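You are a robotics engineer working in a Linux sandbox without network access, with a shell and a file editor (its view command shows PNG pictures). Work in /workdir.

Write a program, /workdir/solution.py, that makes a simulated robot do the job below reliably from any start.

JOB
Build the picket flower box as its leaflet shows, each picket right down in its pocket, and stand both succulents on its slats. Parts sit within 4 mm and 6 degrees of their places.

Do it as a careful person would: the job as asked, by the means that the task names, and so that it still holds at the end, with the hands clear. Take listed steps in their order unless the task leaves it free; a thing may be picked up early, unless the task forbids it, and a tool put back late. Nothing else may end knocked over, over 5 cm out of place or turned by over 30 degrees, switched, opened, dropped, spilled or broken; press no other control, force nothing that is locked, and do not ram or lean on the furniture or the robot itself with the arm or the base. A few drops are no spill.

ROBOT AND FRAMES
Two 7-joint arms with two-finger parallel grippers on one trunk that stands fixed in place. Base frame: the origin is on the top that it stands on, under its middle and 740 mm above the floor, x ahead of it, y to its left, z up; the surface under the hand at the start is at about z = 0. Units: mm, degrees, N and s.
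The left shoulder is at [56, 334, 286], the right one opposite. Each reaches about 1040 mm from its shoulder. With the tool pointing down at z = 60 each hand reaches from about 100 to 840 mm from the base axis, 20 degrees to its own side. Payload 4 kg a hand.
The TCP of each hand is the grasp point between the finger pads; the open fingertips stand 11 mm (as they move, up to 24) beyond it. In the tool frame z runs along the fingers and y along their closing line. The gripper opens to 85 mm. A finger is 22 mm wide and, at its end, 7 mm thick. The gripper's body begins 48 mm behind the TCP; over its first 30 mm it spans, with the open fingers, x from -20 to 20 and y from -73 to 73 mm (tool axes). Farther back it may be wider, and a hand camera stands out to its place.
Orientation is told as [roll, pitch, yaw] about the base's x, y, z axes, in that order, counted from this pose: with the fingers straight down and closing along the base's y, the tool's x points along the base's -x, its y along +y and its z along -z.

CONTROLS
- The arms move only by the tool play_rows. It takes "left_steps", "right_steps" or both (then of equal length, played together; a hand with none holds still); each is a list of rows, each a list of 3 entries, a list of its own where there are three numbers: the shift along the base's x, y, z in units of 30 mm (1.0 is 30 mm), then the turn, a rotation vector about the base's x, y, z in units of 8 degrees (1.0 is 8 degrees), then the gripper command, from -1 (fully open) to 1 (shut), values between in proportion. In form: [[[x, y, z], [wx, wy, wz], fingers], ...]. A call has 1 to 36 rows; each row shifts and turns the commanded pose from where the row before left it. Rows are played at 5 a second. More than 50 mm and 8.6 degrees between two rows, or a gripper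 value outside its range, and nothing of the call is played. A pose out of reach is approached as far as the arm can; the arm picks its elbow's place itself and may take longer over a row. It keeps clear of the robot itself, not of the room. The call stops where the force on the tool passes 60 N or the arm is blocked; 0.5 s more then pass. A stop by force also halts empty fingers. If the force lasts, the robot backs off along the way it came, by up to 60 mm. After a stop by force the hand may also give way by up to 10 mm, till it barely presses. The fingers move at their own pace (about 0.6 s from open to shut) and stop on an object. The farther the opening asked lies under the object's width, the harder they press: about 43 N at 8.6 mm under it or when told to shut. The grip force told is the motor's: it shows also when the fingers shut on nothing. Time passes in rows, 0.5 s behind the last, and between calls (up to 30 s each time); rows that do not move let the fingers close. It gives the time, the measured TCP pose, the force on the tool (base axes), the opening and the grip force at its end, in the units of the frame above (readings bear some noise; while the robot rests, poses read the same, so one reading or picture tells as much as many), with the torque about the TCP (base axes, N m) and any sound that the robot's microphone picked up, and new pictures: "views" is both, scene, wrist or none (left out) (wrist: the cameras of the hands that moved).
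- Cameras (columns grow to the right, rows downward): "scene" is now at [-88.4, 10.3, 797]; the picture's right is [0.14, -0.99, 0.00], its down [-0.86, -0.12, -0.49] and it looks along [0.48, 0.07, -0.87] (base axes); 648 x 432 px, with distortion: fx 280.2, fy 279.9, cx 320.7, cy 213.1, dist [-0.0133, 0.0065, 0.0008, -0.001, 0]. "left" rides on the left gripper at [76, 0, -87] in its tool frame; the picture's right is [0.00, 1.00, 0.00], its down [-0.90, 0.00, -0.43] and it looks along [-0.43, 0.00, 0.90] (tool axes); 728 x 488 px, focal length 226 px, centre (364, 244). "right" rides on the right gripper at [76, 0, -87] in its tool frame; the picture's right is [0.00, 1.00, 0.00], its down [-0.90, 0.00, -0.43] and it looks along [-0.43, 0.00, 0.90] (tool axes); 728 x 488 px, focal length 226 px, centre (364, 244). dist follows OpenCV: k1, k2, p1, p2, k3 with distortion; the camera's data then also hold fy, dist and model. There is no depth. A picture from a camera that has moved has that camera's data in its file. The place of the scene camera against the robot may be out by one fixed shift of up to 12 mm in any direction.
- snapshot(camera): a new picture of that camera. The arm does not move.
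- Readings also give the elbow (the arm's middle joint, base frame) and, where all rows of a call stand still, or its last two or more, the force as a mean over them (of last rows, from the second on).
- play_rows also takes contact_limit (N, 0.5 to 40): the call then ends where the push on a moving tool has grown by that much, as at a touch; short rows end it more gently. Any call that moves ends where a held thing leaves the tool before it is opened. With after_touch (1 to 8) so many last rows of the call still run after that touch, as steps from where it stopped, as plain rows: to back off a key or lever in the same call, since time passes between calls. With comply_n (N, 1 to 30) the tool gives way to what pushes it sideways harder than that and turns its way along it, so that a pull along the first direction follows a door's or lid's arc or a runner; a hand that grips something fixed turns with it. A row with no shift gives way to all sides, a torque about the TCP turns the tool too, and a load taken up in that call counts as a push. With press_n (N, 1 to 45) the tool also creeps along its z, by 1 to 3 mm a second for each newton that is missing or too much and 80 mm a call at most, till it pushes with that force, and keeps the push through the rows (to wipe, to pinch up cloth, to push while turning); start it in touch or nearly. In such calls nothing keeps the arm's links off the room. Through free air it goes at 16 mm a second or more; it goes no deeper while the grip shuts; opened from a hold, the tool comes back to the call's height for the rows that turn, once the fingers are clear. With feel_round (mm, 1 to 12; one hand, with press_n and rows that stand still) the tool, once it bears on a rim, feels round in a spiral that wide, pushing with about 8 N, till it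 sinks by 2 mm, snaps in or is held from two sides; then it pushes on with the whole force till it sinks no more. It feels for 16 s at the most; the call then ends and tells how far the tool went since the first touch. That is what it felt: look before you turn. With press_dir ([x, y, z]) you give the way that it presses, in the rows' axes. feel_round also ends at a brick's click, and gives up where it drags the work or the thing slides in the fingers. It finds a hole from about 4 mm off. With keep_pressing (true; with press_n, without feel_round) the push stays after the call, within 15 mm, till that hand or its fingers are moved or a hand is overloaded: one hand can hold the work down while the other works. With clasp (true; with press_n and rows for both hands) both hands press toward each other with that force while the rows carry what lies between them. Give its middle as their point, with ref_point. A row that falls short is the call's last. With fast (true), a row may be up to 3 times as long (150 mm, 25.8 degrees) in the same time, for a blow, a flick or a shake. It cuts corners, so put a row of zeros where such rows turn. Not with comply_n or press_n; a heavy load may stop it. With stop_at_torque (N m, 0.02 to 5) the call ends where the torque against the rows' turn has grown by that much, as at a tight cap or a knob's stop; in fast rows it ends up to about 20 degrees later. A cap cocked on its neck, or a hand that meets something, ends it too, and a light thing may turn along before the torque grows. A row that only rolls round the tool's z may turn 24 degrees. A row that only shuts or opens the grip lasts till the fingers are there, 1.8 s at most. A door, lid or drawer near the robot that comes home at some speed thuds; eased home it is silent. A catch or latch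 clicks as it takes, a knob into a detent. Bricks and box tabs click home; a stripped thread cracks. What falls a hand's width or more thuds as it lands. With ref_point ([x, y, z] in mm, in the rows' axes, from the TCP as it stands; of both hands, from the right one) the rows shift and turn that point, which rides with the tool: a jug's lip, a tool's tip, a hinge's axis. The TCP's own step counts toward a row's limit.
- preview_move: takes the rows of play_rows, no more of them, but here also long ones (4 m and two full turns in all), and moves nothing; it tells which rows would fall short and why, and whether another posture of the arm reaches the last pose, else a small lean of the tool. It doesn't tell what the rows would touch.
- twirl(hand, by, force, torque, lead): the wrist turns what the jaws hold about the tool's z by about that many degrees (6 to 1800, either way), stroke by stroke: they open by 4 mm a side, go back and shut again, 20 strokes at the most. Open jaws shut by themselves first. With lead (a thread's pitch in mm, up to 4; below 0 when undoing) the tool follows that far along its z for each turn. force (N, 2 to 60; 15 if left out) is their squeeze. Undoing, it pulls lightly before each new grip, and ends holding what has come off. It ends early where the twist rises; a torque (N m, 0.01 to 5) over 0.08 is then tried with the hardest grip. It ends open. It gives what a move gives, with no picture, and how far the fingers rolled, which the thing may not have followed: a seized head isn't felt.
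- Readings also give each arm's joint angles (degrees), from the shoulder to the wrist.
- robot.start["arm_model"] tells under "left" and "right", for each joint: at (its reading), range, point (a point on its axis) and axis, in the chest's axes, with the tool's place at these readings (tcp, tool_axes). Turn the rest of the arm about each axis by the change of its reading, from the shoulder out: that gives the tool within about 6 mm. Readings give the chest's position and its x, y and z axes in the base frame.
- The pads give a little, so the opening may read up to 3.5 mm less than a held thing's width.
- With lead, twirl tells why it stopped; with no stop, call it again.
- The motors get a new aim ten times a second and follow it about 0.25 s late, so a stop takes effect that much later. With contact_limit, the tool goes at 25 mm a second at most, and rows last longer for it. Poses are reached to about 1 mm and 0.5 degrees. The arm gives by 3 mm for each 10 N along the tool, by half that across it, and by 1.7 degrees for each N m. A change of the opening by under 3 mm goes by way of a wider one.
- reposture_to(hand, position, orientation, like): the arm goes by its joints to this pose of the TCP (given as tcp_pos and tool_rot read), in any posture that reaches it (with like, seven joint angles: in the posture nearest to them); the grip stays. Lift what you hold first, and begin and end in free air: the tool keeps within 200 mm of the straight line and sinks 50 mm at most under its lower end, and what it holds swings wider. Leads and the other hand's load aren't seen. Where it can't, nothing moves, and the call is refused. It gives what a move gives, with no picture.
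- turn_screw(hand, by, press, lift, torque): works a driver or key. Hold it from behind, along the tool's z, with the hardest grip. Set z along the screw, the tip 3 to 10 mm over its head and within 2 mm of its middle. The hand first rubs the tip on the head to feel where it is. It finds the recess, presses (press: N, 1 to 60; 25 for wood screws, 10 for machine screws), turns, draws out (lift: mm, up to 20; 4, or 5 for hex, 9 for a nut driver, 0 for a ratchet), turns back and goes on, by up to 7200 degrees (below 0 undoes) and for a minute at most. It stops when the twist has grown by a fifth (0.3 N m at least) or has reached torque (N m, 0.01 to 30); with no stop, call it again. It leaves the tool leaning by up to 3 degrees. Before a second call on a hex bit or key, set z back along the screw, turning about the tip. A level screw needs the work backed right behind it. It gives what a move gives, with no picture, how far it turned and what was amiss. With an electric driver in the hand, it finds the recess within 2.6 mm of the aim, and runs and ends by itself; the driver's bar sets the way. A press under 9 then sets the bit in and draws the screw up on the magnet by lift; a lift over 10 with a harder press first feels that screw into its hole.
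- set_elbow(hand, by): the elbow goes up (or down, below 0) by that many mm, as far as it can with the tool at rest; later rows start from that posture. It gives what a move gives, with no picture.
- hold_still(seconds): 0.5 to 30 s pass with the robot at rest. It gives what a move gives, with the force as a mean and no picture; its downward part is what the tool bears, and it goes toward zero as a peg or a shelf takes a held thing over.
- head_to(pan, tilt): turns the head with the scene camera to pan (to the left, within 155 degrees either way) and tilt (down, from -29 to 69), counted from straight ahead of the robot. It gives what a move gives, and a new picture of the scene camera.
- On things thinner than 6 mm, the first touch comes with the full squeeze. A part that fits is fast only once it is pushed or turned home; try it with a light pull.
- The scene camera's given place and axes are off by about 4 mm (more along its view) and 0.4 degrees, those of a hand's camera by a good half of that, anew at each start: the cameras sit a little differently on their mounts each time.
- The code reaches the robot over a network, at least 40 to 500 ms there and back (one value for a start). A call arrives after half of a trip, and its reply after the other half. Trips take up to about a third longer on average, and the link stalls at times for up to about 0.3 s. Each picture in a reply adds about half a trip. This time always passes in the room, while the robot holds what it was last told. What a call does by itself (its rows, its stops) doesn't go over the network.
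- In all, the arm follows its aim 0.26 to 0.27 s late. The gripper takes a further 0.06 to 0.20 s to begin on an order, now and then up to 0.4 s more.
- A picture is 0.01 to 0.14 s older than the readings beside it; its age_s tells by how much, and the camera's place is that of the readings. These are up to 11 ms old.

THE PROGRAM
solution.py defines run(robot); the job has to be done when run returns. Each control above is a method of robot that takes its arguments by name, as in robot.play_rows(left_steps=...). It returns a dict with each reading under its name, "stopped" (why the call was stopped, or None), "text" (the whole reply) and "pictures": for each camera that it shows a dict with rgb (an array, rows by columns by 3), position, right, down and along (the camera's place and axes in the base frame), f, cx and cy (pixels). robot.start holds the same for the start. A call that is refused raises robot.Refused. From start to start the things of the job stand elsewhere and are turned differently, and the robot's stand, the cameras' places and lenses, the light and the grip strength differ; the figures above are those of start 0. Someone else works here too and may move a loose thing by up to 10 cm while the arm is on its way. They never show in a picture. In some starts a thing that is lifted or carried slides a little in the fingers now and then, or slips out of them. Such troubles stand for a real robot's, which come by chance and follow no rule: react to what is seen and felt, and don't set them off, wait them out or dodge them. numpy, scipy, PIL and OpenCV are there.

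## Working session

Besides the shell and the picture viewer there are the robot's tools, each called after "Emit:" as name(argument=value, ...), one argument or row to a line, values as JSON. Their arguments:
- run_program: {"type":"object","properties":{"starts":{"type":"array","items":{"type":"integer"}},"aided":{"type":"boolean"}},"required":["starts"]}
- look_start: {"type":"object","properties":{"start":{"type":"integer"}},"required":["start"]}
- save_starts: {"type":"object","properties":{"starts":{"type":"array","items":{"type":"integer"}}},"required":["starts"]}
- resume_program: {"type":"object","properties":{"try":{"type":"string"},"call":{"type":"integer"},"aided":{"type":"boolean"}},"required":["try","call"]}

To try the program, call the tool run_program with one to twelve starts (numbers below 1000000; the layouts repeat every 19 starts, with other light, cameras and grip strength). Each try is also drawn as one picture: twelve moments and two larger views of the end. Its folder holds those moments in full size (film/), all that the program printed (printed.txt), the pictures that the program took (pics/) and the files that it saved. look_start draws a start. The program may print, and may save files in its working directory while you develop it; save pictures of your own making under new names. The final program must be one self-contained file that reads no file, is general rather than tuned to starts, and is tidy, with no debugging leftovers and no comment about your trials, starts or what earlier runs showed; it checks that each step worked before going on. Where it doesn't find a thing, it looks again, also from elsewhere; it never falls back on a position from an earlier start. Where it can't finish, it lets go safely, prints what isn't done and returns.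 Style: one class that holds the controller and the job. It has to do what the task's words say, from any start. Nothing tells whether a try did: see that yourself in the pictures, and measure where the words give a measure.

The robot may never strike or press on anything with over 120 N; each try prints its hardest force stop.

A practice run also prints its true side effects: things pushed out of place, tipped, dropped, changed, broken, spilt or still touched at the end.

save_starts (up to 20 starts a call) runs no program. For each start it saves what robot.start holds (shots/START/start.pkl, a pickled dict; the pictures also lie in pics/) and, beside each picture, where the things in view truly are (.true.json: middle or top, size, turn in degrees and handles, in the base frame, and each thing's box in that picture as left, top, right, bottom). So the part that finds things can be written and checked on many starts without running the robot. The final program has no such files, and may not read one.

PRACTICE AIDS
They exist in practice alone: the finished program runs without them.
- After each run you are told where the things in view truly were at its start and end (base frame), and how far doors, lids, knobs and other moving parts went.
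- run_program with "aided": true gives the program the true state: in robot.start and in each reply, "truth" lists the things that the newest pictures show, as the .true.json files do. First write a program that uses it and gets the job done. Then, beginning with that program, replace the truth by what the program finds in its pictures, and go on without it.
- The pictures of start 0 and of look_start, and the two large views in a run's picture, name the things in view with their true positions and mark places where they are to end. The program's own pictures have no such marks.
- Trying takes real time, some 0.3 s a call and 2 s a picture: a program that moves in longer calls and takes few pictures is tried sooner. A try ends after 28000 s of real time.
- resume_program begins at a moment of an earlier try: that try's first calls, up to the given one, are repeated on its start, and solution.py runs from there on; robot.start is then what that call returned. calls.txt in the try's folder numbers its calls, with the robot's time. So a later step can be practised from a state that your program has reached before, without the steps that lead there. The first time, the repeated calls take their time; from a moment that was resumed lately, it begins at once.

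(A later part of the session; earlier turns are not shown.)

Emit:
run_program(
  starts=[1,0,3,5],
  aided=true,
)

```text
start 1: the program ran to its end; ended at 483 s after 338 calls; force stops 0; side effects: none; picture: runs/005_start1/film.png
truly, at the start (base frame, mm): pot slat middle [280.0, 245.0, 19.0], turned 0.0 degrees; potted succulent middle [179.0, -412.0, 48.0], turned -71.0 degrees; pot slat middle [280.0, 185.0, 19.0], turned 0.0 degrees; potted succulent middle [392.0, -430.0, 48.0], turned 34.0 degrees; tall green picket middle [426.0, 105.0, 97.0], turned -90.0 degrees; tall green picket middle [426.0, -305.0, 97.0], turned -90.0 degrees; bare pine picket middle [368.0, 105.0, 83.0], turned -90.0 degrees; bare pine picket middle [368.0, -305.0, 83.0], turned -90.0 degrees; bare pine picket middle [252.0, 105.0, 83.0], turned -90.0 degrees; bare pine picket middle [310.0, -305.0, 83.0], turned -90.0 degrees; short white picket middle [194.0, 105.0, 70.0], turned -90.0 degrees; short white picket middle [310.0, 105.0, 70.0], turned -90.0 degrees; short white picket middle [194.0, -305.0, 70.0], turned -90.0 degrees; short white picket middle [252.0, -305.0, 70.0], turned -90.0 degrees; flower box leaflet middle [594.0, -97.0, 133.0], turned -90.0 degrees; flower box frame middle [265.0, -100.0, 43.0], turned -90.0 degrees
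truly, at the end (base frame, mm): pot slat middle [288.0, -99.0, 73.0], turned 90.0 degrees; potted succulent middle [179.0, -412.0, 48.0], turned -71.0 degrees; pot slat middle [242.0, -100.0, 73.0], turned 90.0 degrees; potted succulent middle [392.0, -430.0, 48.0], turned 34.0 degrees; tall green picket middle [333.0, -100.0, 107.0], turned -90.0 degrees; tall green picket middle [197.0, -100.0, 107.0], turned -90.0 degrees; bare pine picket middle [334.0, -41.0, 93.0], turned -90.0 degrees; bare pine picket middle [335.0, -159.0, 93.0], turned -90.0 degrees; bare pine picket middle [196.0, -42.0, 93.0], turned -90.0 degrees; bare pine picket middle [196.0, -159.0, 93.0], turned -90.0 degrees; short white picket middle [294.0, -1.0, 80.0], turned 180.0 degrees; short white picket middle [236.0, -1.0, 80.0], turned -180.0 degrees; short white picket middle [194.0, -305.0, 70.0], turned -90.0 degrees; short white picket middle [235.0, -198.0, 80.0], turned 0.0 degrees; flower box frame middle [265.0, -100.0, 43.0], turned -90.0 degrees; flower box leaflet middle [594.0, -97.0, 133.0], turned -90.0 degrees
{'name': 'pot slat', 'centre': [288.0, -99.0, 73.0], 'size': [175.0, 28.0, 14.0], 'yaw': 90.0, 'tilt': 0, 'foot_top_z': [66.0, 80.0]}, {'name': 'potted succulent', 'centre': [179.0, -412.0, 48.0], 'size': [57.0, 57.0, 71.0], 'yaw': -71.0, 'tilt': 0, 'foot_top_z': [12.0, 83.0]}, {'name': 'pot slat', 'centre': [242.0, -100.0, 73.0], 'size': [175.0, 28.0, 14.0], 'yaw': 90.0, 'tilt': 0, 'foot_top_z': [66.0, 80.0]}, {'name': 'potted succulent', 'centre': [392.0, -430.0, 48.0], 'size': [57.0, 57.0, 71.0], 'yaw': 34.0, 'tilt': 0, 'foot_top_z': [12.0, 83.0]}, {'name': 'tall green picket', 'centre': [333.0, -100.0, 107.0], 'size': [50.0, 12.0, 170.0], 'yaw': -90.0, 'tilt': 0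, 'foot_top_z': [22.0, 192.0]}, {'name': 'tall green picket', 'centre': [197.0, -100.0, 107.0], 'size': [50.0, 12.0, 170.0], 'yaw': -90.0, 'tilt': 0, 'foot_top_z': [22.0, 192.0]}, {'name': 'bare pine picket', 'centre': [334.0, -41.0, 93.0], 'size': [50.0, 12.0, 142.0], 'yaw': -90.0, 'tilt': 0, 'foot_top_z': [22.0, 164.0]}, {'name': 'bare pine picket', 'centre': [335.0, -159.0, 93.0], 'size': [50.0, 12.0, 142.0], 'yaw': -90.0, 'tilt': 0, 'foot_top_z': [22.0, 164.0]}, {'name': 'bare pine picket', 'centre': [196.0, -42.0, 93.0], 'size': [50.0, 12.0, 142.0], 'yaw': -90.0, 'tilt': 0, 'foot_top_z': [22.0, 164.0]}, {'name': 'bare pine picket', 'centre': [196.0, -159.0, 93.0], 'size': [50.0, 12.0, 142.0], 'yaw': -90.0, 'tilt': 0, 'foot_top_z': [22.0, 164.0]}, {'name': 'short white picket', 'centre': [294.0, -1.0, 80.0], 'size': [50.0, 12.0, 116.0], 'yaw': 180.0, 'tilt': 0, 'foot_top_z': [22.0, 138.0]}, {'name': 'short white picket', 'centre': [236.0, -1.0, 80.0], 'size': [50.0, 12.0, 116.0], 'yaw': -180.0, 'tilt': 0, 'foot_top_z': [22.0, 138.0]}, {'name': 'short white picket', 'centre': [194.0, -305.0, 70.0], 'size': [50.0, 12.0, 116.0], 'yaw': -90.0, 'tilt': 0, 'foot_top_z': [12.0, 128.0]}, {'name': 'short white picket', 'centre': [235.0, -198.0, 80.0], 'size': [50.0, 12.0, 116.0], 'yaw': 0.0, 'tilt': 0, 'foot_top_z': [22.0, 138.0]}, {'name': 'flower box frame', 'centre': [265.0, -100.0, 43.0], 'size': [228.0, 169.0, 62.0], 'yaw': -90.0, 'tilt': 0, 'foot_top_z': [12.0, 74.0]}, {'name': 'picket board', 'centre': [310.0, -100.0, 19.0], 'size': [760.0, 320.0, 38.0], 'yaw': -90.0, 'tilt': 0, 'foot_top_z': [0.0, 38.0]}]
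right to [ 380. -390.  330.] -> [379.5, -391.1, 330.1] [-0.2, 0.0, -180.0] F [-0.1, -1.2, 1.1] gap 0.0 elbow [177.4, -153.0, 649.7] q [-125.9, -29.2, -77.8, 98.2, -28.6, 88.8, 50.6] t 482.8

start 0: the program ran to its end; ended at 474 s after 339 calls; force stops 0; side effects: none; picture: runs/005_start0/film.png
truly, at the start (base frame, mm): pot slat middle [280.0, 445.0, 19.0], turned 0.0 degrees; potted succulent middle [205.0, -272.0, 48.0], turned 17.0 degrees; pot slat middle [280.0, 385.0, 19.0], turned 0.0 degrees; potted succulent middle [343.0, -273.0, 48.0], turned 2.0 degrees; tall green picket middle [426.0, 305.0, 97.0], turned -90.0 degrees; tall green picket middle [426.0, -105.0, 97.0], turned -90.0 degrees; bare pine picket middle [368.0, 305.0, 83.0], turned -90.0 degrees; bare pine picket middle [368.0, -105.0, 83.0], turned -90.0 degrees; bare pine picket middle [252.0, 305.0, 83.0], turned -90.0 degrees; bare pine picket middle [310.0, -105.0, 83.0], turned -90.0 degrees; short white picket middle [194.0, 305.0, 70.0], turned -90.0 degrees; short white picket middle [310.0, 305.0, 70.0], turned -90.0 degrees; short white picket middle [194.0, -105.0, 70.0], turned -90.0 degrees; short white picket middle [252.0, -105.0, 70.0], turned -90.0 degrees; flower box frame middle [265.0, 100.0, 43.0], turned -90.0 degrees; flower box leaflet middle [580.0, 100.0, 133.0], turned -90.0 degrees
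truly, at the end (base frame, mm): pot slat middle [289.0, 99.0, 73.0], turned 90.0 degrees; potted succulent middle [205.0, -272.0, 48.0], turned 17.0 degrees; pot slat middle [241.0, 100.0, 73.0], turned 90.0 degrees; potted succulent middle [343.0, -273.0, 48.0], turned 2.0 degrees; tall green picket middle [334.0, 101.0, 107.0], turned -90.0 degrees; tall green picket middle [196.0, 100.0, 107.0], turned -90.0 degrees; bare pine picket middle [333.0, 158.0, 93.0], turned -90.0 degrees; bare pine picket middle [334.0, 41.0, 93.0], turned -90.0 degrees; bare pine picket middle [196.0, 159.0, 93.0], turned -90.0 degrees; bare pine picket middle [197.0, 42.0, 93.0], turned -90.0 degrees; short white picket middle [194.0, 305.0, 70.0], turned -90.0 degrees; short white picket middle [236.0, 198.0, 80.0], turned -180.0 degrees; short white picket middle [294.0, 2.0, 80.0], turned 0.0 degrees; short white picket middle [236.0, 2.0, 80.0], turned 0.0 degrees; flower box leaflet middle [580.0, 100.0, 133.0], turned -90.0 degrees; flower box frame middle [265.0, 100.0, 43.0], turned -90.0 degrees
8.0], 17.0, 0)
LOST [{'name': 'pot slat', 'centre': [289.0, 99.0, 73.0], 'size': [175.0, 28.0, 14.0], 'yaw': 90.0, 'tilt': 0, 'foot_top_z': [66.0, 80.0]}, {'name': 'potted succulent', 'centre': [205.0, -272.0, 48.0], 'size': [57.0, 57.0, 71.0], 'yaw': 17.0, 'tilt': 0, 'foot_top_z': [12.0, 83.0]}, {'name': 'pot slat', 'centre': [241.0, 100.0, 73.0], 'size': [175.0, 28.0, 14.0], 'yaw': 90.0, 'tilt': 0, 'foot_top_z': [66.0, 80.0]}, {'name': 'potted succulent', 'centre': [343.0, -273.0, 48.0], 'size': [57.0, 57.0, 71.0], 'yaw': 2.0, 'tilt': 0, 'foot_top_z': [12.0, 83.0]}, {'name': 'tall green picket', 'centre': [334.0, 101.0, 107.0], 'size': [50.0, 12.0, 170.0], 'yaw': -90.0, 'tilt': 0,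 'foot_top_z': [22.0, 192.0]}, {'name': 'tall green picket', 'centre': [196.0, 100.0, 107.0], 'size': [50.0, 12.0, 170.0], 'yaw': -90.0, 'tilt': 0, 'foot_top_z': [22.0, 192.0]}, {'name': 'bare pine picket', 'centre': [333.0, 158.0, 93.0], 'size': [50.0, 12.0, 142.0], 'yaw': -90.0, 'tilt': 0, 'foot_top_z': [22.0, 164.0]}, {'name': 'bare pine picket', 'centre': [334.0, 41.0, 93.0], 'size': [50.0, 12.0, 142.0], 'yaw': -90.0, 'tilt': 0, 'foot_top_z': [22.0, 164.0]}, {'name': 'bare pine picket', 'centre': [196.0, 159.0, 93.0], 'size': [50.0, 12.0, 142.0], 'yaw': -90.0, 'tilt': 0, 'foot_top_z': [22.0, 164.0]}, {'name': 'bare pine picket', 'centre': [197.0, 42.0, 93.0], 'size': [50.0, 12.0, 142.0], 'yaw': -90.0, 'tilt': 0, 'foot_top_z': [22.0, 164.0]}, {'name': 'short white picket', 'centre': [194.0, 305.0, 70.0], 'size': [50.0, 12.0, 116.0], 'yaw': -90.0, 'tilt': 0, 'foot_top_z': [12.0, 128.0]}, {'name': 'short white picket', 'centre': [236.0, 198.0, 80.0], 'size': [50.0, 12.0, 116.0], 'yaw': -180.0, 'tilt': 0, 'foot_top_z': [22.0, 138.0]}, {'name': 'short white picket', 'centre': [294.0, 2.0, 80.0], 'size': [50.0, 12.0, 116.0], 'yaw': 0.0, 'tilt': 0, 'foot_top_z': [22.0, 138.0]}, {'name': 'short white picket', 'centre': [236.0, 2.0, 80.0], 'size': [50.0, 12.0, 116.0], 'yaw': 0.0, 'tilt': 0, 'foot_top_z': [22.0, 138.0]}, {'name': 'flower box frame', 'centre': [265.0, 100.0, 43.0], 'size': [228.0, 169.0, 62.0], 'yaw': -90.0, 'tilt': 0, 'foot_top_z': [12.0, 74.0]}, {'name': 'picket board', 'centre': [310.0, 100.0, 19.0], 'size': [760.0, 320.0, 38.0], 'yaw': -90.0, 'tilt': 0, 'foot_top_z': [0.0, 38.0]}]
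right to [ 380. -190.  330.] -> [379.5, -189.2, 330.8] [-0.3, 0.1, -179.9] F [-0.2, 0.1, -0.2] gap 0.0 elbow [67.4, -158.2, 671.6] q [-96.5, -23.2, -91.4, 94.8, -23.6, 84.9, 7.3] t 474.2

start 3: the program ran to its end; ended at 578 s after 393 calls; force stops 12, the hardest at 81 N; side effects: none; picture: runs/005_start3/film.png
truly, at the start (base frame, mm): pot slat middle [280.0, 345.0, 19.0], turned 0.0 degrees; potted succulent middle [207.0, -341.0, 48.0], turned -111.0 degrees; pot slat middle [280.0, 285.0, 19.0], turned 0.0 degrees; potted succulent middle [381.0, -308.0, 48.0], turned -95.0 degrees; tall green picket middle [426.0, 205.0, 97.0], turned -90.0 degrees; tall green picket middle [426.0, -205.0, 97.0], turned -90.0 degrees; bare pine picket middle [368.0, 205.0, 83.0], turned -90.0 degrees; bare pine picket middle [368.0, -205.0, 83.0], turned -90.0 degrees; bare pine picket middle [252.0, 205.0, 83.0], turned -90.0 degrees; bare pine picket middle [310.0, -205.0, 83.0], turned -90.0 degrees; short white picket middle [194.0, 205.0, 70.0], turned -90.0 degrees; short white picket middle [310.0, 205.0, 70.0], turned -90.0 degrees; short white picket middle [194.0, -205.0, 70.0], turned -90.0 degrees; short white picket middle [252.0, -205.0, 70.0], turned -90.0 degrees; flower box leaflet middle [591.0, -28.0, 133.0], turned -87.0 degrees; picket board middle [310.0, 0.0, 19.0], turned -90.0 degrees
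truly, at the end (base frame, mm): pot slat middle [287.0, 1.0, 73.0], turned 90.0 degrees; potted succulent middle [207.0, -341.0, 48.0], turned -111.0 degrees; pot slat middle [242.0, 1.0, 73.0], turned 90.0 degrees; potted succulent middle [381.0, -308.0, 48.0], turned -95.0 degrees; tall green picket middle [334.0, 0.0, 107.0], turned -90.0 degrees; tall green picket middle [117.0, 55.0, 12.0], turned 6.0 degrees; bare pine picket middle [334.0, 58.0, 93.0], turned -90.0 degrees; bare pine picket middle [334.0, -59.0, 93.0], turned -90.0 degrees; bare pine picket middle [197.0, 23.0, 99.0], turned -90.0 degrees; bare pine picket middle [196.0, -60.0, 93.0], turned -90.0 degrees; short white picket middle [294.0, 98.0, 80.0], turned 180.0 degrees; short white picket middle [235.0, 98.0, 80.0], turned 180.0 degrees; short white picket middle [294.0, -98.0, 80.0], turned 0.0 degrees; short white picket middle [236.0, -98.0, 80.0], turned 0.0 degrees; flower box leaflet middle [591.0, -28.0, 133.0], turned -87.0 degrees; flower box frame middle [265.0, 0.0, 43.0], turned -90.0 degrees
pot slat', 'centre': [242.0, 1.0, 73.0], 'size': [175.0, 28.0, 14.0], 'yaw': 90.0, 'tilt': 0, 'foot_top_z': [66.0, 80.0]}, {'name': 'potted succulent', 'centre': [381.0, -308.0, 48.0], 'size': [57.0, 57.0, 71.0], 'yaw': -95.0, 'tilt': 0, 'foot_top_z': [12.0, 83.0]}, {'name': 'tall green picket', 'centre': [334.0, 0.0, 107.0], 'size': [50.0, 12.0, 170.0], 'yaw': -90.0, 'tilt': 0, 'foot_top_z': [22.0, 192.0]}, {'name': 'tall green picket', 'centre': [117.0, 55.0, 12.0], 'size': [50.0, 12.0, 170.0], 'yaw': 6.0, 'tilt': 91, 'foot_top_z': [0.0, 24.0]}, {'name': 'bare pine picket', 'centre': [334.0, 58.0, 93.0], 'size': [50.0, 12.0, 142.0], 'yaw': -90.0, 'tilt': 0, 'foot_top_z': [22.0, 164.0]},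 {'name': 'bare pine picket', 'centre': [334.0, -59.0, 93.0], 'size': [50.0, 12.0, 142.0], 'yaw': -90.0, 'tilt': 0, 'foot_top_z': [22.0, 164.0]}, {'name': 'bare pine picket', 'centre': [197.0, 23.0, 99.0], 'size': [50.0, 12.0, 142.0], 'yaw': -90.0, 'tilt': 56, 'foot_top_z': [39.0, 159.0]}, {'name': 'bare pine picket', 'centre': [196.0, -60.0, 93.0], 'size': [50.0, 12.0, 142.0], 'yaw': -90.0, 'tilt': 1, 'foot_top_z': [22.0, 165.0]}, {'name': 'short white picket', 'centre': [294.0, 98.0, 80.0], 'size': [50.0, 12.0, 116.0], 'yaw': 180.0, 'tilt': 0, 'foot_top_z': [22.0, 138.0]}, {'name': 'short white picket', 'centre': [235.0, 98.0, 80.0], 'size': [50.0, 12.0, 116.0], 'yaw': 180.0, 'tilt': 0, 'foot_top_z': [22.0, 138.0]}, {'name': 'short white picket', 'centre': [294.0, -98.0, 80.0], 'size': [50.0, 12.0, 116.0], 'yaw': 0.0, 'tilt': 0, 'foot_top_z': [22.0, 138.0]}, {'name': 'short white picket', 'centre': [236.0, -98.0, 80.0], 'size': [50.0, 12.0, 116.0], 'yaw': 0.0, 'tilt': 0, 'foot_top_z': [22.0, 138.0]}, {'name': 'flower box frame', 'centre': [265.0, 0.0, 43.0], 'size': [228.0, 169.0, 62.0], 'yaw': -90.0, 'tilt': 0, 'foot_top_z': [12.0, 74.0]}, {'name': 'picket board', 'centre': [310.0, 0.0, 19.0], 'size': [760.0, 320.0, 38.0], 'yaw': -90.0, 'tilt': 0, 'foot_top_z': [0.0, 38.0]}]
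   !! 574.2 ['hardest press of base, trunk or arm so far: 63 N', 'stops so far: 13, the hardest at 81 N']
   !! 575.0 ['hardest press of base, trunk or arm so far: 63 N', 'stops so far: 13, the hardest at 81 N']
   !! 577.6 ['hardest press of base, trunk or arm so far: 63 N', 'stops so far: 13, the hardest at 81 N']
right to [ 380. -290.  330.] -> [379.6, -288.3, 329.4] [-0.2, -0.1, 179.9] F [0.1, 0.1, -0.1] gap 0.0 elbow [72.6, -259.4, 701.4] q [-111.6, -8.8, -106.3, 98.8, -8.8, 79.0, 6.7] t 577.6

start 5: the program ran to its end; ended at 598 s after 341 calls; force stops 0; side effects: none; picture: runs/005_start5/film.png
truly, at the start (base frame, mm): pot slat middle [330.0, 295.0, 19.0], turned 0.0 degrees; potted succulent middle [258.0, -334.0, 48.0], turned -155.0 degrees; pot slat middle [330.0, 235.0, 19.0], turned 0.0 degrees; potted succulent middle [393.0, -324.0, 48.0], turned 178.0 degrees; tall green picket middle [476.0, 155.0, 97.0], turned -90.0 degrees; tall green picket middle [476.0, -255.0, 97.0], turned -90.0 degrees; bare pine picket middle [418.0, 155.0, 83.0], turned -90.0 degrees; bare pine picket middle [418.0, -255.0, 83.0], turned -90.0 degrees; bare pine picket middle [302.0, 155.0, 83.0], turned -90.0 degrees; bare pine picket middle [360.0, -255.0, 83.0], turned -90.0 degrees; short white picket middle [244.0, 155.0, 70.0], turned -90.0 degrees; short white picket middle [360.0, 155.0, 70.0], turned -90.0 degrees; short white picket middle [244.0, -255.0, 70.0], turned -90.0 degrees; short white picket middle [302.0, -255.0, 70.0], turned -90.0 degrees; flower box leaflet middle [642.0, 29.0, 133.0], turned -92.0 degrees; flower box frame middle [315.0, -50.0, 43.0], turned -90.0 degrees
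truly, at the end (base frame, mm): pot slat middle [338.0, -50.0, 73.0], turned 90.0 degrees; potted succulent middle [316.0, -84.0, 116.0], turned 115.0 degrees; pot slat middle [292.0, -51.0, 73.0], turned 90.0 degrees; potted succulent middle [393.0, -324.0, 48.0], turned 178.0 degrees; tall green picket middle [383.0, -49.0, 107.0], turned -90.0 degrees; tall green picket middle [246.0, -51.0, 107.0], turned -90.0 degrees; bare pine picket middle [384.0, 8.0, 93.0], turned -90.0 degrees; bare pine picket middle [384.0, -108.0, 93.0], turned -90.0 degrees; bare pine picket middle [246.0, 8.0, 93.0], turned -90.0 degrees; bare pine picket middle [246.0, -108.0, 93.0], turned -90.0 degrees; short white picket middle [344.0, 49.0, 80.0], turned -180.0 degrees; short white picket middle [285.0, 48.0, 80.0], turned -180.0 degrees; short white picket middle [344.0, -148.0, 80.0], turned 0.0 degrees; short white picket middle [287.0, -148.0, 80.0], turned 0.0 degrees; flower box leaflet middle [642.0, 29.0, 133.0], turned -92.0 degrees; flower box frame middle [315.0, -50.0, 43.0], turned -90.0 degrees
], 'yaw': -180.0, 'tilt': 0, 'foot_top_z': [22.0, 138.0]}, {'name': 'short white picket', 'centre': [285.0, 48.0, 80.0], 'size': [50.0, 12.0, 116.0], 'yaw': -180.0, 'tilt': 0, 'foot_top_z': [22.0, 138.0]}, {'name': 'short white picket', 'centre': [344.0, -148.0, 80.0], 'size': [50.0, 12.0, 116.0], 'yaw': 0.0, 'tilt': 0, 'foot_top_z': [22.0, 138.0]}, {'name': 'short white picket', 'centre': [287.0, -148.0, 80.0], 'size': [50.0, 12.0, 116.0], 'yaw': 0.0, 'tilt': 0, 'foot_top_z': [22.0, 138.0]}, {'name': 'flower box frame', 'centre': [315.0, -50.0, 43.0], 'size': [228.0, 169.0, 62.0], 'yaw': -90.0, 'tilt': 0, 'foot_top_z': [12.0, 74.0]}, {'name': 'picket board', 'centre': [360.0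, -50.0, 19.0], 'size': [760.0, 320.0, 38.0], 'yaw': -90.0, 'tilt': 0, 'foot_top_z': [0.0, 38.0]}]
pot
right to [ 300. -390.  300.] -> [301.3, -391.5, 299.7] [-0.1, -0.3, 179.9] F [-1.0, 0.5, 0.6] gap 85.3 elbow [9.6, -337.1, 702.8] q [2.7, -7.3, 15.0, 114.6, 2.0, 72.9, 11.5] t 555.8
right to [ 258. -334.  270.] -> [258.6, -332.4, 271.5] [0.3, 0.0, -89.6] F [-0.1, -1.2, -0.1] gap 85.3 elbow [-34.0, -368.6, 693.9] q [19.8, -14.2, 15.8, 125.0, 4.2, 68.5, 84.3] t 560.0
   near 562.2 tcp [257.9, -334.7, 129.0] gap 85.3 ([319.0, -388.0, 48.0], -155.0, 0)
   MOVED
right to [ 319. -388.  270.] -> [320.1, -389.2, 269.4] [0.0, 0.0, -90.2] F [-0.2, 0.4, -0.7] gap 85.3 elbow [35.9, -341.4, 706.4] q [15.3, -4.0, 26.7, 117.4, 2.0, 66.2, 100.4] t 566.9
   near 568.9 tcp [318.6, -386.8, 130.0] gap 85.3 ([319.0, -388.0, 48.0], -155.0, 0)
   grasped 574.5 tcp [319.6, -388.4, 70.6] gap 56.5 ([319.0, -388.0, 48.0], -155.0, 0)
right to [315. -90. 280.] -> [313.9, -89.7, 279.0] [-0.2, 0.1, -179.9] F [-0.2, -0.6, -0.6] gap 56.5 elbow [107.3, -297.9, 702.1] q [36.9, 7.8, -7.1, 103.6, 0.9, 68.4, -44.2] t 581.9
   hover 584.5 tcp [316.3, -90.3, 154.3] gap 56.5 ([317.0, -90.0, 131.0], 115.0, 0)
   !! 588.1 ["stopped in row 11 (right hand): the force on the tool changed by as much as was asked; the commanded pose now lies on the row's line, as far along as the tool got"]
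right to [315. -90. 132.] -> [315.2, -89.9, 138.5] [0.1, -0.1, 179.8] F [-1.2, -0.3, 0.8] gap 56.5 elbow [170.7, -241.6, 681.3] q [40.8, 19.7, -2.8, 118.4, 1.5, 42.1, -44.8] t 588.1
   placed 592.5 tcp [315.6, -89.6, 280.9] gap 64.4 ([316.0, -84.0, 116.0], 115.0, 0)
right to [ 380. -340.  330.] -> [379.6, -340.5, 331.3] [-0.2, 0.4, 179.9] F [-0.7, 0.2, 0.1] gap 64.4 elbow [69.3, -332.5, 705.5] q [13.9, 1.0, 16.7, 101.1, -0.5, 77.6, 2.7] t 596.9
```

```bash
cd /workdir; f(){ grep -v "stopped in row.*as much as was asked\|hardest press\|stops so far" runs/005_start$1/printed.txt | sed 's/^LOST.*/LOST/' | grep -v "^   aim\|^left to\|^right to\|^   rack\|^   probe \[-\?0. -\?0.\] .*False\|^   down" | cut -c1-230; }; for s in 1 3; do echo == $s; f $s; done
```

```text
== 1
slat
   far 48.4 tcp [279.6, 246.9, 267.9] gap 50.2 ([280.0, 245.0, 19.0], 0.0, 0)
   near 50.6 tcp [282.3, 243.4, 79.4] gap 40.4 ([280.0, 245.0, 19.0], 0.0, 0)
   grasped 54.4 tcp [281.1, 245.9, 40.5] gap 28.0 ([280.0, 246.0, 19.0], 0.0, 0)
   hover 63.3 tcp [288.1, -98.6, 112.0] gap 28.0 ([288.0, -99.0, 91.0], 90.0, 0)
   probe [-0.  0.] [ 1.   0.5 -1.3] [-1.2, 0.2, 3.4] [0.26, -0.04, -0.08] False
   probe [-0.00226893  1.29999802] [ 0.1  0.8 -2.1] [-0.5, -2.8, -0.5] [-0.03, 0.0, 0.0] False
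   probe [ 0.00226893 -1.29999802] [ 1.3 -1.9 -0.1] [0.8, 0.8, 1.4] [0.1, 0.01, 0.02] True
   probe [1.19999634 0.00209439] [ 0.6 -0.7 -1.7] [-0.5, 1.7, 3.0] [-0.24, -0.04, 0.0] False
   probe [-1.19999634 -0.00209439] [-0.5 -0.2 -2.9] [0.0, 0.1, 2.5] [0.29, 0.03, 0.0] False
   placed 92.1 tcp [287.7, -99.6, 198.6] gap 34.3 ([289.0, -99.0, 77.0], 90.0, 17)
slat
   far 97.1 tcp [279.7, 184.9, 269.5] gap 50.0 ([280.0, 185.0, 19.0], 0.0, 0)
   near 99.4 tcp [282.0, 185.0, 81.0] gap 39.9 ([280.0, 185.0, 19.0], 0.0, 0)
   grasped 103.2 tcp [281.3, 183.9, 38.1] gap 27.9 ([280.0, 184.0, 19.0], 0.0, 0)
   hover 112.1 tcp [242.8, -97.4, 109.3] gap 27.9 ([243.0, -99.0, 90.0], 90.0, 0)
   probe [-0.  0.] [ 0.5 -0.1 -2.6] [1.6, 1.7, 2.7] [-0.26, -0.09, 0.05] False
   placed 124.2 tcp [242.0, -99.0, 200.1] gap 33.9 ([242.0, -100.0, 73.0], 90.0, 0)
green left 4
   hover 141.5 tcp [333.5, -99.4, 236.7] gap 12.1 ([333.0, -100.0, 169.0], -90.0, 1)
   placed 154.0 tcp [334.3, -100.7, 270.2] gap 29.9 ([333.0, -100.0, 107.0], -90.0, 0)
green right 4
   hover 176.1 tcp [196.3, -101.1, 235.7] gap 11.8 ([196.0, -102.0, 169.0], -89.0, 0)
   probe [ 0. -0.] [ 0.7  0.7 -3.7] [-0.5, 0.4, -0.6] [-0.04, 0.01, -0.04] False
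   placed 187.5 tcp [195.5, -100.7, 271.4] gap 29.9 ([197.0, -99.0, 107.0], -90.0, 0)
pine right 3
   hover 203.3 tcp [334.6, -159.6, 208.2] gap 12.0 ([335.0, -159.0, 155.0], -90.0, 0)
   placed 218.3 tcp [335.6, -158.3, 270.7] gap 30.0 ([335.0, -159.0, 93.0], -90.0, 0)
pine right 2
   hover 234.3 tcp [195.9, -158.1, 209.4] gap 11.8 ([196.0, -158.0, 157.0], -90.0, 0)
   placed 249.0 tcp [196.3, -157.1, 267.9] gap 29.9 ([196.0, -159.0, 93.0], -90.0, 0)
pine left 3
   hover 270.0 tcp [334.1, -41.0, 209.2] gap 12.0 ([334.0, -40.0, 157.0], -90.0, 0)
   probe [-0.  0.] [ 0.  -0.4 -3. ] [-0.9, 0.2, -0.5] [-0.01, 0.02, 0.0] False
   placed 282.5 tcp [334.1, -40.2, 270.6] gap 30.2 ([334.0, -41.0, 93.0], -90.0, 0)
pine left 1
   hover 297.8 tcp [197.3, -40.7, 207.6] gap 12.1 ([197.0, -41.0, 149.0], -90.0, 1)
   SLID -5.50081398444722
   probe [-0.  0.] [ 0.6  0.2 -3.6] [1.0, 1.3, 0.1] [0.13, 0.0, 0.02] False
   placed 311.8 tcp [195.9, -41.3, 270.7] gap 30.0 ([196.0, -42.0, 93.0], -90.0, 0)
white left 2
   hover 330.2 tcp [235.9, -1.6, 181.6] gap 12.1 ([235.0, -2.0, 141.0], -180.0, 0)
   placed 345.1 tcp [234.7, -2.0, 271.6] gap 29.6 ([236.0, -1.0, 80.0], -180.0, 0)
white left 0
   hover 364.6 tcp [294.1, -1.6, 181.2] gap 11.9 ([294.0, -2.0, 141.0], 180.0, 0)
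   probe [ 0. -0.] [ 0.4  0.7 -3.3] [0.4, -0.4, -0.5] [0.01, 0.0, -0.02] False
   placed 379.7 tcp [294.4, -1.8, 272.1] gap 29.6 ([294.0, -1.0, 80.0], 180.0, 0)
white right 1
   hover 405.9 tcp [235.7, -198.9, 181.7] gap 12.1 ([236.0, -199.0, 142.0], 0.0, 0)
   probe [ 0. -0.] [-0.4  0.  -3.8] [-0.5, 1.0, -0.2] [-0.04, -0.04, 0.03] False
   placed 420.8 tcp [235.7, -198.9, 271.2] gap 30.1 ([235.0, -198.0, 80.0], 0.0, 0)
white right 0
   !! 426.8 ['right hand out of reach, approached as far as the arm can: row 1 (row 1: joint 4 at its end (1 is at the shoulder); short by 5.0 mm and 0.0 degrees)']
   !! 427.8 ['right hand out of reach, approached as far as the arm can: row 2 (row 2: joint 4 at its end (1 is at the shoulder); short by 9.0 mm and 0.0 degrees)']
   !! 428.8 ['right hand out of reach, approached as far as the arm can: row 2 (row 2: joint 4 at its end (1 is at the shoulder); short by 8.0 mm and 0.0 degrees)']
   !! 429.9 ['right hand out of reach, approached as far as the arm can: row 2 (row 2: joint 4 at its end (1 is at the shoulder); short by 8.0 mm and 0.0 degrees)']
LOST
pot
   !! 445.0 ['right hand out of reach, approached as far as the arm can: row 5 (row 5: joint 4 at its end (1 is at the shoulder); short by 8.0 mm and 0.0 degrees)']
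   near 445.0 tcp [180.1, -411.2, 167.0] gap 85.0 ([179.0, -412.0, 48.0], -71.0, 0)
   !! 446.1 ['right hand out of reach, approached as far as the arm can: row 2 (row 2: joint 4 at its end (1 is at the shoulder); short by 6.0 mm and 0.0 degrees)']
   grasped 447.9 tcp [180.3, -411.6, 162.5] gap 0.0 ([179.0, -412.0, 48.0], -71.0, 0)
   hover 456.1 tcp [266.2, -60.3, 151.8] gap 0.0 ([179.0, -412.0, 48.0], -71.0, 0)
LOST
pot
   !! 466.6 ['right hand out of reach, approached as far as the arm can: row 5 (row 5: joint 4 at its end (1 is at the shoulder); short by 22.0 mm and 0.0 degrees)']
   near 466.6 tcp [180.2, -413.8, 162.7] gap 85.0 ([179.0, -412.0, 48.0], -71.0, 0)
   !! 467.6 ['right hand out of reach, approached as far as the arm can: row 2 (row 2: joint 4 at its end (1 is at the shoulder); short by 7.0 mm and 0.0 degrees)']
   grasped 469.2 tcp [181.4, -414.1, 159.9] gap 0.0 ([179.0, -412.0, 48.0], -71.0, 0)
   hover 477.2 tcp [264.8, -142.0, 152.9] gap 0.0 ([179.0, -412.0, 48.0], -71.0, 0)
LOST
== 3
slat
   far 49.3 tcp [282.6, 344.0, 270.4] gap 50.6 ([280.0, 345.0, 19.0], 0.0, 0)
   near 52.0 tcp [279.6, 346.7, 80.6] gap 40.5 ([280.0, 345.0, 19.0], 0.0, 0)
   grasped 60.2 tcp [286.7, 347.2, 46.1] gap 28.0 ([280.0, 347.0, 19.0], 0.0, 0)
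   hover 73.3 tcp [287.1, 8.2, 118.9] gap 28.0 ([287.0, 1.0, 92.0], 90.0, 1)
   probe [0. 0.] [ 0.7 -0.2 -0.2] [-0.2, 0.2, -0.6] [0.02, 0.0, -0.03] True
   probe [0.00907558 1.2999604 ] [-0.1  0.9 -4.5] [0.5, -0.6, 0.1] [-0.01, 0.04, 0.04] False
   placed 85.9 tcp [287.8, -1.3, 200.1] gap 33.9 ([287.0, 1.0, 73.0], 90.0, 0)
slat
   far 94.9 tcp [282.1, 288.5, 266.7] gap 50.2 ([280.0, 285.0, 19.0], 0.0, 0)
   near 97.7 tcp [281.0, 284.0, 79.3] gap 39.8 ([280.0, 285.0, 19.0], 0.0, 0)
   grasped 102.1 tcp [282.4, 285.0, 40.0] gap 27.9 ([280.0, 285.0, 19.0], 0.0, 0)
   hover 113.7 tcp [242.1, 3.6, 113.1] gap 27.9 ([242.0, 1.0, 92.0], 90.0, 0)
   probe [-0.  0.] [-0.4 -0.8 -4.1] [-0.5, 0.0, 0.9] [-0.01, -0.02, -0.03] False
   placed 124.6 tcp [241.3, 0.6, 199.7] gap 34.0 ([241.0, 1.0, 73.0], 90.0, 0)
green left 4
   hover 142.6 tcp [333.2, 0.3, 234.6] gap 12.0 ([333.0, 0.0, 168.0], -90.0, 0)
   probe [-0.  0.] [ 0.1  0.3 -4.6] [-0.4, 0.1, -1.0] [-0.01, 0.01, 0.04] False
   placed 155.2 tcp [334.1, -1.1, 269.7] gap 30.0 ([334.0, 0.0, 107.0], -90.0, 0)
green right 4
   hover 176.3 tcp [209.1, -15.1, 330.4] gap 11.8 ([209.0, -15.0, 263.0], -90.0, 0)
   probe [ 0. -0.] [  8.6 -14.4  45.6] [0.1, -0.3, 0.8] [-0.01, -0.01, -0.02] False
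   probe [ 0.00191981 -1.09997152] [  4.3 -16.1  18.2] [0.1, -0.2, -0.2] [0.02, 0.01, 0.0] False
   probe [-0.00191981  1.09997152] [  3.2 -15.5  11.7] [-0.3, -0.6, 2.7] [-0.17, -0.02, 0.02] False
   probe [-0.89999318 -0.00154885] [  2.  -14.3  11.8] [-0.4, -0.5, 0.0] [-0.01, -0.01, -0.03] True
   probe [0.89999318 0.00154885] [  0.6 -14.8   7.8] [-0.8, 0.5, 0.1] [-0.01, 0.06, 0.0] False
   probe [ 0.00383963 -2.19994304] [  1.  -14.4   6.1] [-1.5, -0.4, 0.2] [-0.01, 0.23, 0.01] False
   probe [-0.00383963  2.19994304] [  1.4 -14.8   2.7] [-2.9, 0.0, 0.0] [-0.01, 0.36, -0.06] False
   placed 239.7 tcp [195.2, -2.7, 270.0] gap 29.8 ([198.0, 65.0, 89.0], -6.0, 89)
pine right 3
   hover 256.9 tcp [334.1, -58.6, 207.3] gap 12.1 ([334.0, -58.0, 155.0], -90.0, 0)
   probe [ 0. -0.] [ 0.1  0.8 -4.9] [-0.4, -0.7, -0.8] [-0.06, -0.04, 0.0] False
   placed 269.6 tcp [333.7, -59.1, 270.1] gap 30.0 ([334.0, -59.0, 93.0], -90.0, 0)
pine right 2
   hover 287.6 tcp [198.2, -58.7, 209.0] gap 12.0 ([198.0, -59.0, 156.0], -90.0, 0)
   placed 302.9 tcp [195.9, -58.5, 269.7] gap 30.0 ([196.0, -58.0, 93.0], -90.0, 0)
pine left 3
   hover 325.1 tcp [332.7, 59.0, 207.5] gap 12.2 ([333.0, 59.0, 155.0], -90.0, 0)
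   placed 340.5 tcp [333.8, 58.4, 269.1] gap 30.2 ([334.0, 58.0, 93.0], -90.0, 0)
pine left 1
   hover 357.5 tcp [199.0, 57.6, 219.1] gap 12.0 ([199.0, 59.0, 185.0], -90.0, 1)
   SLID 19.596961148962762
   probe [0. 0.] [ 6.5 -4.6 37.1] [-0.7, 1.3, 7.3] [0.08, 0.05, 0.01] True
   probe [0.00191986 1.09999832] [12.2 -6.2 37.1] [-0.5, -0.2, 5.4] [0.09, 0.0, 0.01] True
   probe [-0.00191986 -1.09999832] [-0.7 -1.3 -4.1] [1.0, 0.3, -0.7] [0.02, -0.01, 0.0] False
   placed 393.4 tcp [194.6, 59.6, 271.9] gap 29.8 ([197.0, 23.0, 99.0], -90.0, 56)
white left 2
   hover 410.5 tcp [236.0, 98.0, 182.6] gap 12.2 ([236.0, 98.0, 143.0], 180.0, 0)
   probe [ 0. -0.] [-0.2 -0.6 -3.8] [0.6, -0.2, 0.3] [-0.01, -0.02, -0.01] False
   placed 423.4 tcp [236.4, 98.8, 270.0] gap 30.1 ([235.0, 98.0, 80.0], 180.0, 0)
white left 0
   hover 443.5 tcp [293.9, 97.4, 182.4] gap 11.9 ([296.0, 98.0, 138.0], 180.0, 0)
   probe [ 0. -0.] [ 0.9 -0.  -4.3] [0.5, 0.0, -0.2] [-0.03, -0.01, 0.03] False
   placed 458.4 tcp [293.4, 99.7, 270.2] gap 29.9 ([294.0, 98.0, 80.0], 180.0, 0)
white right 1
   hover 480.1 tcp [236.0, -97.8, 181.9] gap 11.9 ([235.0, -98.0, 141.0], 0.0, 0)
   placed 493.8 tcp [236.0, -97.1, 268.9] gap 30.0 ([236.0, -98.0, 80.0], 0.0, 0)
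white right 0
   hover 518.3 tcp [294.2, -98.7, 181.4] gap 11.8 ([295.0, -99.0, 137.0], 0.0, 1)
   placed 532.2 tcp [293.7, -97.3, 271.2] gap 29.8 ([294.0, -98.0, 80.0], 0.0, 0)
pot
   near 539.9 tcp [207.1, -339.6, 163.3] gap 85.2 ([207.0, -341.0, 48.0], -111.0, 0)
   grasped 543.0 tcp [207.1, -339.7, 161.2] gap 0.0 ([207.0, -341.0, 48.0], -111.0, 0)
   hover 551.0 tcp [264.6, 39.7, 152.0] gap 0.0 ([381.0, -308.0, 48.0], -95.0, 0)
LOST
pot
   near 561.5 tcp [207.5, -340.2, 160.0] gap 85.2 ([207.0, -341.0, 48.0], -111.0, 0)
   grasped 564.2 tcp [208.7, -340.2, 159.6] gap 0.0 ([207.0, -341.0, 48.0], -111.0, 0)
   hover 572.1 tcp [265.4, -40.6, 153.7] gap 0.0 ([381.0, -308.0, 48.0], -95.0, 0)
LOST
```

```bash
cd /workdir; grep "!!" runs/005_start3/printed.txt | sed "s/, 'hardest press.*//" | grep -v "\['hardest\|as much as was asked\|\['stops so far" | cut -c1-260 | head -14; sed -n '/green right/,/probe/p' runs/005_start3/printed.txt | grep -v "!!" | cut -c1-220; for s in 0 5; do echo == $s; grep "!!\|SLID\|MOVED" runs/005_start$s/printed.txt | grep -v "as much as was asked" | cut -c1-200; done; grep -h "^left to" runs/005_start1/printed.txt | sed 's/.*elbow/elbow/' | head -20
```

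```text
   !! 59.0 ['the left upper arm leant on something, up to 64 N'
   !! 175.1 ['right hand out of reach, approached as far as the arm can: row 10 (row 10: joint 1, 7 at its end (1 is at the shoulder); short by 11.0 mm and 0.0 degrees)'
   !! 176.3 ['right hand out of reach, approached as far as the arm can: row 3 (row 3: joint 1, 7 at its end (1 is at the shoulder); short by 23.0 mm and 0.0 degrees)'
   !! 177.6 ['right hand out of reach, approached as far as the arm can: row 3 (row 3: joint 1, 7 at its end (1 is at the shoulder); short by 10.0 mm and 0.0 degrees)'
   !! 178.8 ['right hand out of reach, approached as far as the arm can: row 3 (row 3: joint 1, 7 at its end (1 is at the shoulder); short by 10.0 mm and 0.0 degrees)'
   !! 180.1 ['right hand out of reach, approached as far as the arm can: row 3 (row 3: joint 1, 7 at its end (1 is at the shoulder); short by 10.0 mm and 1.0 degrees)'
   !! 181.3 ['right hand out of reach, approached as far as the arm can: row 3 (row 3: joint 1, 7 at its end (1 is at the shoulder); short by 10.0 mm and 1.0 degrees)'
   !! 182.3 ['right hand out of reach, approached as far as the arm can: row 2 (row 2: joint 1, 7 at its end (1 is at the shoulder); short by 7.0 mm and 0.0 degrees)'
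   !! 185.3 ['right hand out of reach, approached as far as the arm can: row 12 (row 12: joint 1, 7 at its end (1 is at the shoulder); short by 3.0 mm and 0.0 degrees)'
   !! 187.9 ['right hand out of reach, approached as far as the arm can: row 10 (row 10: joint 1, 7 at its end (1 is at the shoulder); short by 3.0 mm and 0.0 degrees)'
   !! 189.7 ['right hand out of reach, approached as far as the arm can: row 2 (row 2: joint 1, 7 at its end (1 is at the shoulder); short by 7.0 mm and 1.0 degrees)'
   !! 190.7 ['right hand out of reach, approached as far as the arm can: row 2 (row 2: joint 1, 7 at its end (1 is at the shoulder); short by 9.0 mm and 1.0 degrees)'
   !! 191.7 ['right hand out of reach, approached as far as the arm can: row 2 (row 2: joint 1, 7 at its end (1 is at the shoulder); short by 8.0 mm and 1.0 degrees)'
   !! 192.7 ['right hand out of reach, approached as far as the arm can: row 2 (row 2: joint 1, 7 at its end (1 is at the shoulder); short by 8.0 mm and 1.0 degrees)'
green right 4
right to [ 426.  -205.   330.5] -> [427.2, -205.2, 330.3] [0.3, 0.1, 89.7] F [-0.2, -0.2, -0.1] gap 30.5 elbow [161.1, -360.7, 691.4] q [154.4, -15.1, 126.6, 91.2, 12.2, 80.2, -119.4] t 163.0
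   rack 164.8 tcp [425.2, -205.3, 223.0] gap 30.5 ([426.0, -205.0, 97.0], -90.0, 0)
   aim [[0.3, 0.0, -0.3]]
right to [196.2   0.  357. ] -> [212.8, -14.8, 355.9] [-0.2, 0.1, 90.1] F [-0.6, 0.2, -1.1] gap 11.8 elbow [194.7, -328.6, 683.9] q [175.8, -19.4, 91.5, 93.6, 19.6, 86.2, -175.5] t 175.1
   hover 176.3 tcp [209.1, -15.1, 330.4] gap 11.8 ([209.0, -15.0, 263.0], -90.0, 0)
   aim [[-13.4, 13.8, -111.1], [-12.2, 12.7, -100.8], [-11.2, 12.7, -90.6], [-10.5, 12.2, -81.7], [-8.8, 11.4, -72.6]]
   probe [ 0. -0.] [  8.6 -14.4  45.6] [0.1, -0.3, 0.8] [-0.01, -0.01, -0.02] False
== 0
   !! 351.3 ['left hand out of reach, approached as far as the arm can: row 1 (row 1: joint 4 at its end (1 is at the shoulder); short by 6.0 mm and 0.0 degrees)']
   !! 352.3 ['left hand out of reach, approached as far as the arm can: row 2 (row 2: joint 4 at its end (1 is at the shoulder); short by 10.0 mm and 0.0 degrees)']
   !! 353.2 ['left hand out of reach, approached as far as the arm can: row 2 (row 2: joint 4 at its end (1 is at the shoulder); short by 9.0 mm and 0.0 degrees)']
   !! 354.2 ['left hand out of reach, approached as far as the arm can: row 2 (row 2: joint 4 at its end (1 is at the shoulder); short by 8.0 mm and 0.0 degrees)']
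   !! 436.3 ['right hand out of reach, approached as far as the arm can: row 5 (row 5: joint 4 at its end (1 is at the shoulder); short by 17.0 mm and 0.0 degrees)']
   !! 437.6 ['right hand out of reach, approached as far as the arm can: row 2 (row 2: joint 4 at its end (1 is at the shoulder); short by 8.0 mm and 0.0 degrees)']
   !! 457.7 ['right hand out of reach, approached as far as the arm can: row 5 (row 5: joint 4 at its end (1 is at the shoulder); short by 11.0 mm and 0.0 degrees)']
   !! 459.1 ['right hand out of reach, approached as far as the arm can: row 2 (row 2: joint 4 at its end (1 is at the shoulder); short by 10.0 mm and 0.0 degrees)']
== 5
   !! 197.0 ['right hand out of reach, approached as far as the arm can: row 4 (row 4: joint 1, 7 at its end (1 is at the shoulder); short by 3.0 mm and 0.0 degrees)']
   !! 204.1 ['right hand out of reach, approached as far as the arm can: row 3 (row 3: joint 1, 7 at its end (1 is at the shoulder); short by 6.0 mm and 0.0 degrees)']
   !! 206.6 ['right hand out of reach, approached as far as the arm can: row 8 (row 8: joint 1, 7 at its end (1 is at the shoulder); short by 3.0 mm and 0.0 degrees)']
   !! 539.1 ['right hand out of reach, approached as far as the arm can: row 4 (row 4: joint 4 at its end (1 is at the shoulder); short by 6.0 mm and 0.0 degrees)']
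   !! 543.0 ['stopped in row 3 (right hand): the held thing left the tool; the commanded pose is now the measured one']
   MOVED
elbow [94.7, 308.6, 705.8] q [36.8, 5.5, 15.0, 96.8, -1.5, 77.8, -21.5] t 12.8
elbow [123.7, 173.7, 671.0] q [68.8, 23.4, 3.1, 83.9, -1.1, 73.0, -66.0] t 34.2
elbow [100.9, 142.4, 661.7] q [79.5, 26.7, 22.9, 80.7, -10.4, 74.8, -145.8] t 41.3
elbow [28.7, 392.6, 700.3] q [58.4, -9.9, 32.2, 121.7, 5.7, 66.7, -28.7] t 48.4
elbow [168.8, 236.2, 683.6] q [43.8, 19.5, 28.3, 142.7, -24.6, 21.9, 6.2] t 50.6
elbow [121.5, 154.4, 658.8] q [72.4, 26.2, 16.2, 80.3, -7.2, 74.5, -145.4] t 60.9
elbow [46.6, 352.1, 705.1] q [48.3, -3.8, 14.3, 117.5, 1.0, 66.2, -34.6] t 97.1
elbow [169.5, 233.3, 681.5] q [43.5, 20.2, 13.1, 137.6, -11.2, 23.2, -20.9] t 99.4
elbow [108.9, 169.8, 670.9] q [75.3, 23.4, 12.3, 83.9, -5.0, 73.2, -152.8] t 109.7
elbow [158.2, 236.4, 685.4] q [45.9, 18.9, 20.1, 91.3, -6.8, 71.3, -114.5] t 128.1
elbow [148.2, 154.6, 657.3] q [65.1, 27.5, 14.0, 61.6, -6.3, 91.2, -142.7] t 139.6
elbow [99.0, 314.2, 707.1] q [31.4, 5.2, 8.6, 96.8, -0.8, 77.7, -22.8] t 158.3
elbow [115.1, 283.6, 699.0] q [44.7, 10.0, 10.3, 91.3, -1.5, 79.0, -124.5] t 256.9
elbow [147.1, 207.5, 680.3] q [56.9, 20.9, 5.0, 76.7, -1.7, 82.4, -142.1] t 268.0
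elbow [68.4, 325.3, 707.0] q [54.9, 1.0, 5.7, 112.6, -0.4, 66.5, -139.2] t 284.6
elbow [101.7, 255.5, 698.7] q [65.3, 12.2, -5.6, 89.0, 1.2, 79.1, -161.0] t 295.8
elbow [96.1, 299.1, 704.6] q [47.7, 6.4, 6.8, 106.9, -0.9, 67.0, -130.6] t 314.1
elbow [107.0, 272.4, 699.3] q [53.7, 10.4, -9.8, 96.1, 1.7, 73.5, -63.8] t 328.1
elbow [48.0, 354.7, 709.4] q [55.2, -3.6, -3.6, 117.0, 0.0, 66.4, -148.8] t 348.6
elbow [128.2, 252.6, 694.3] q [51.8, 14.3, -3.3, 90.8, 0.8, 75.0, -55.3] t 362.5
```

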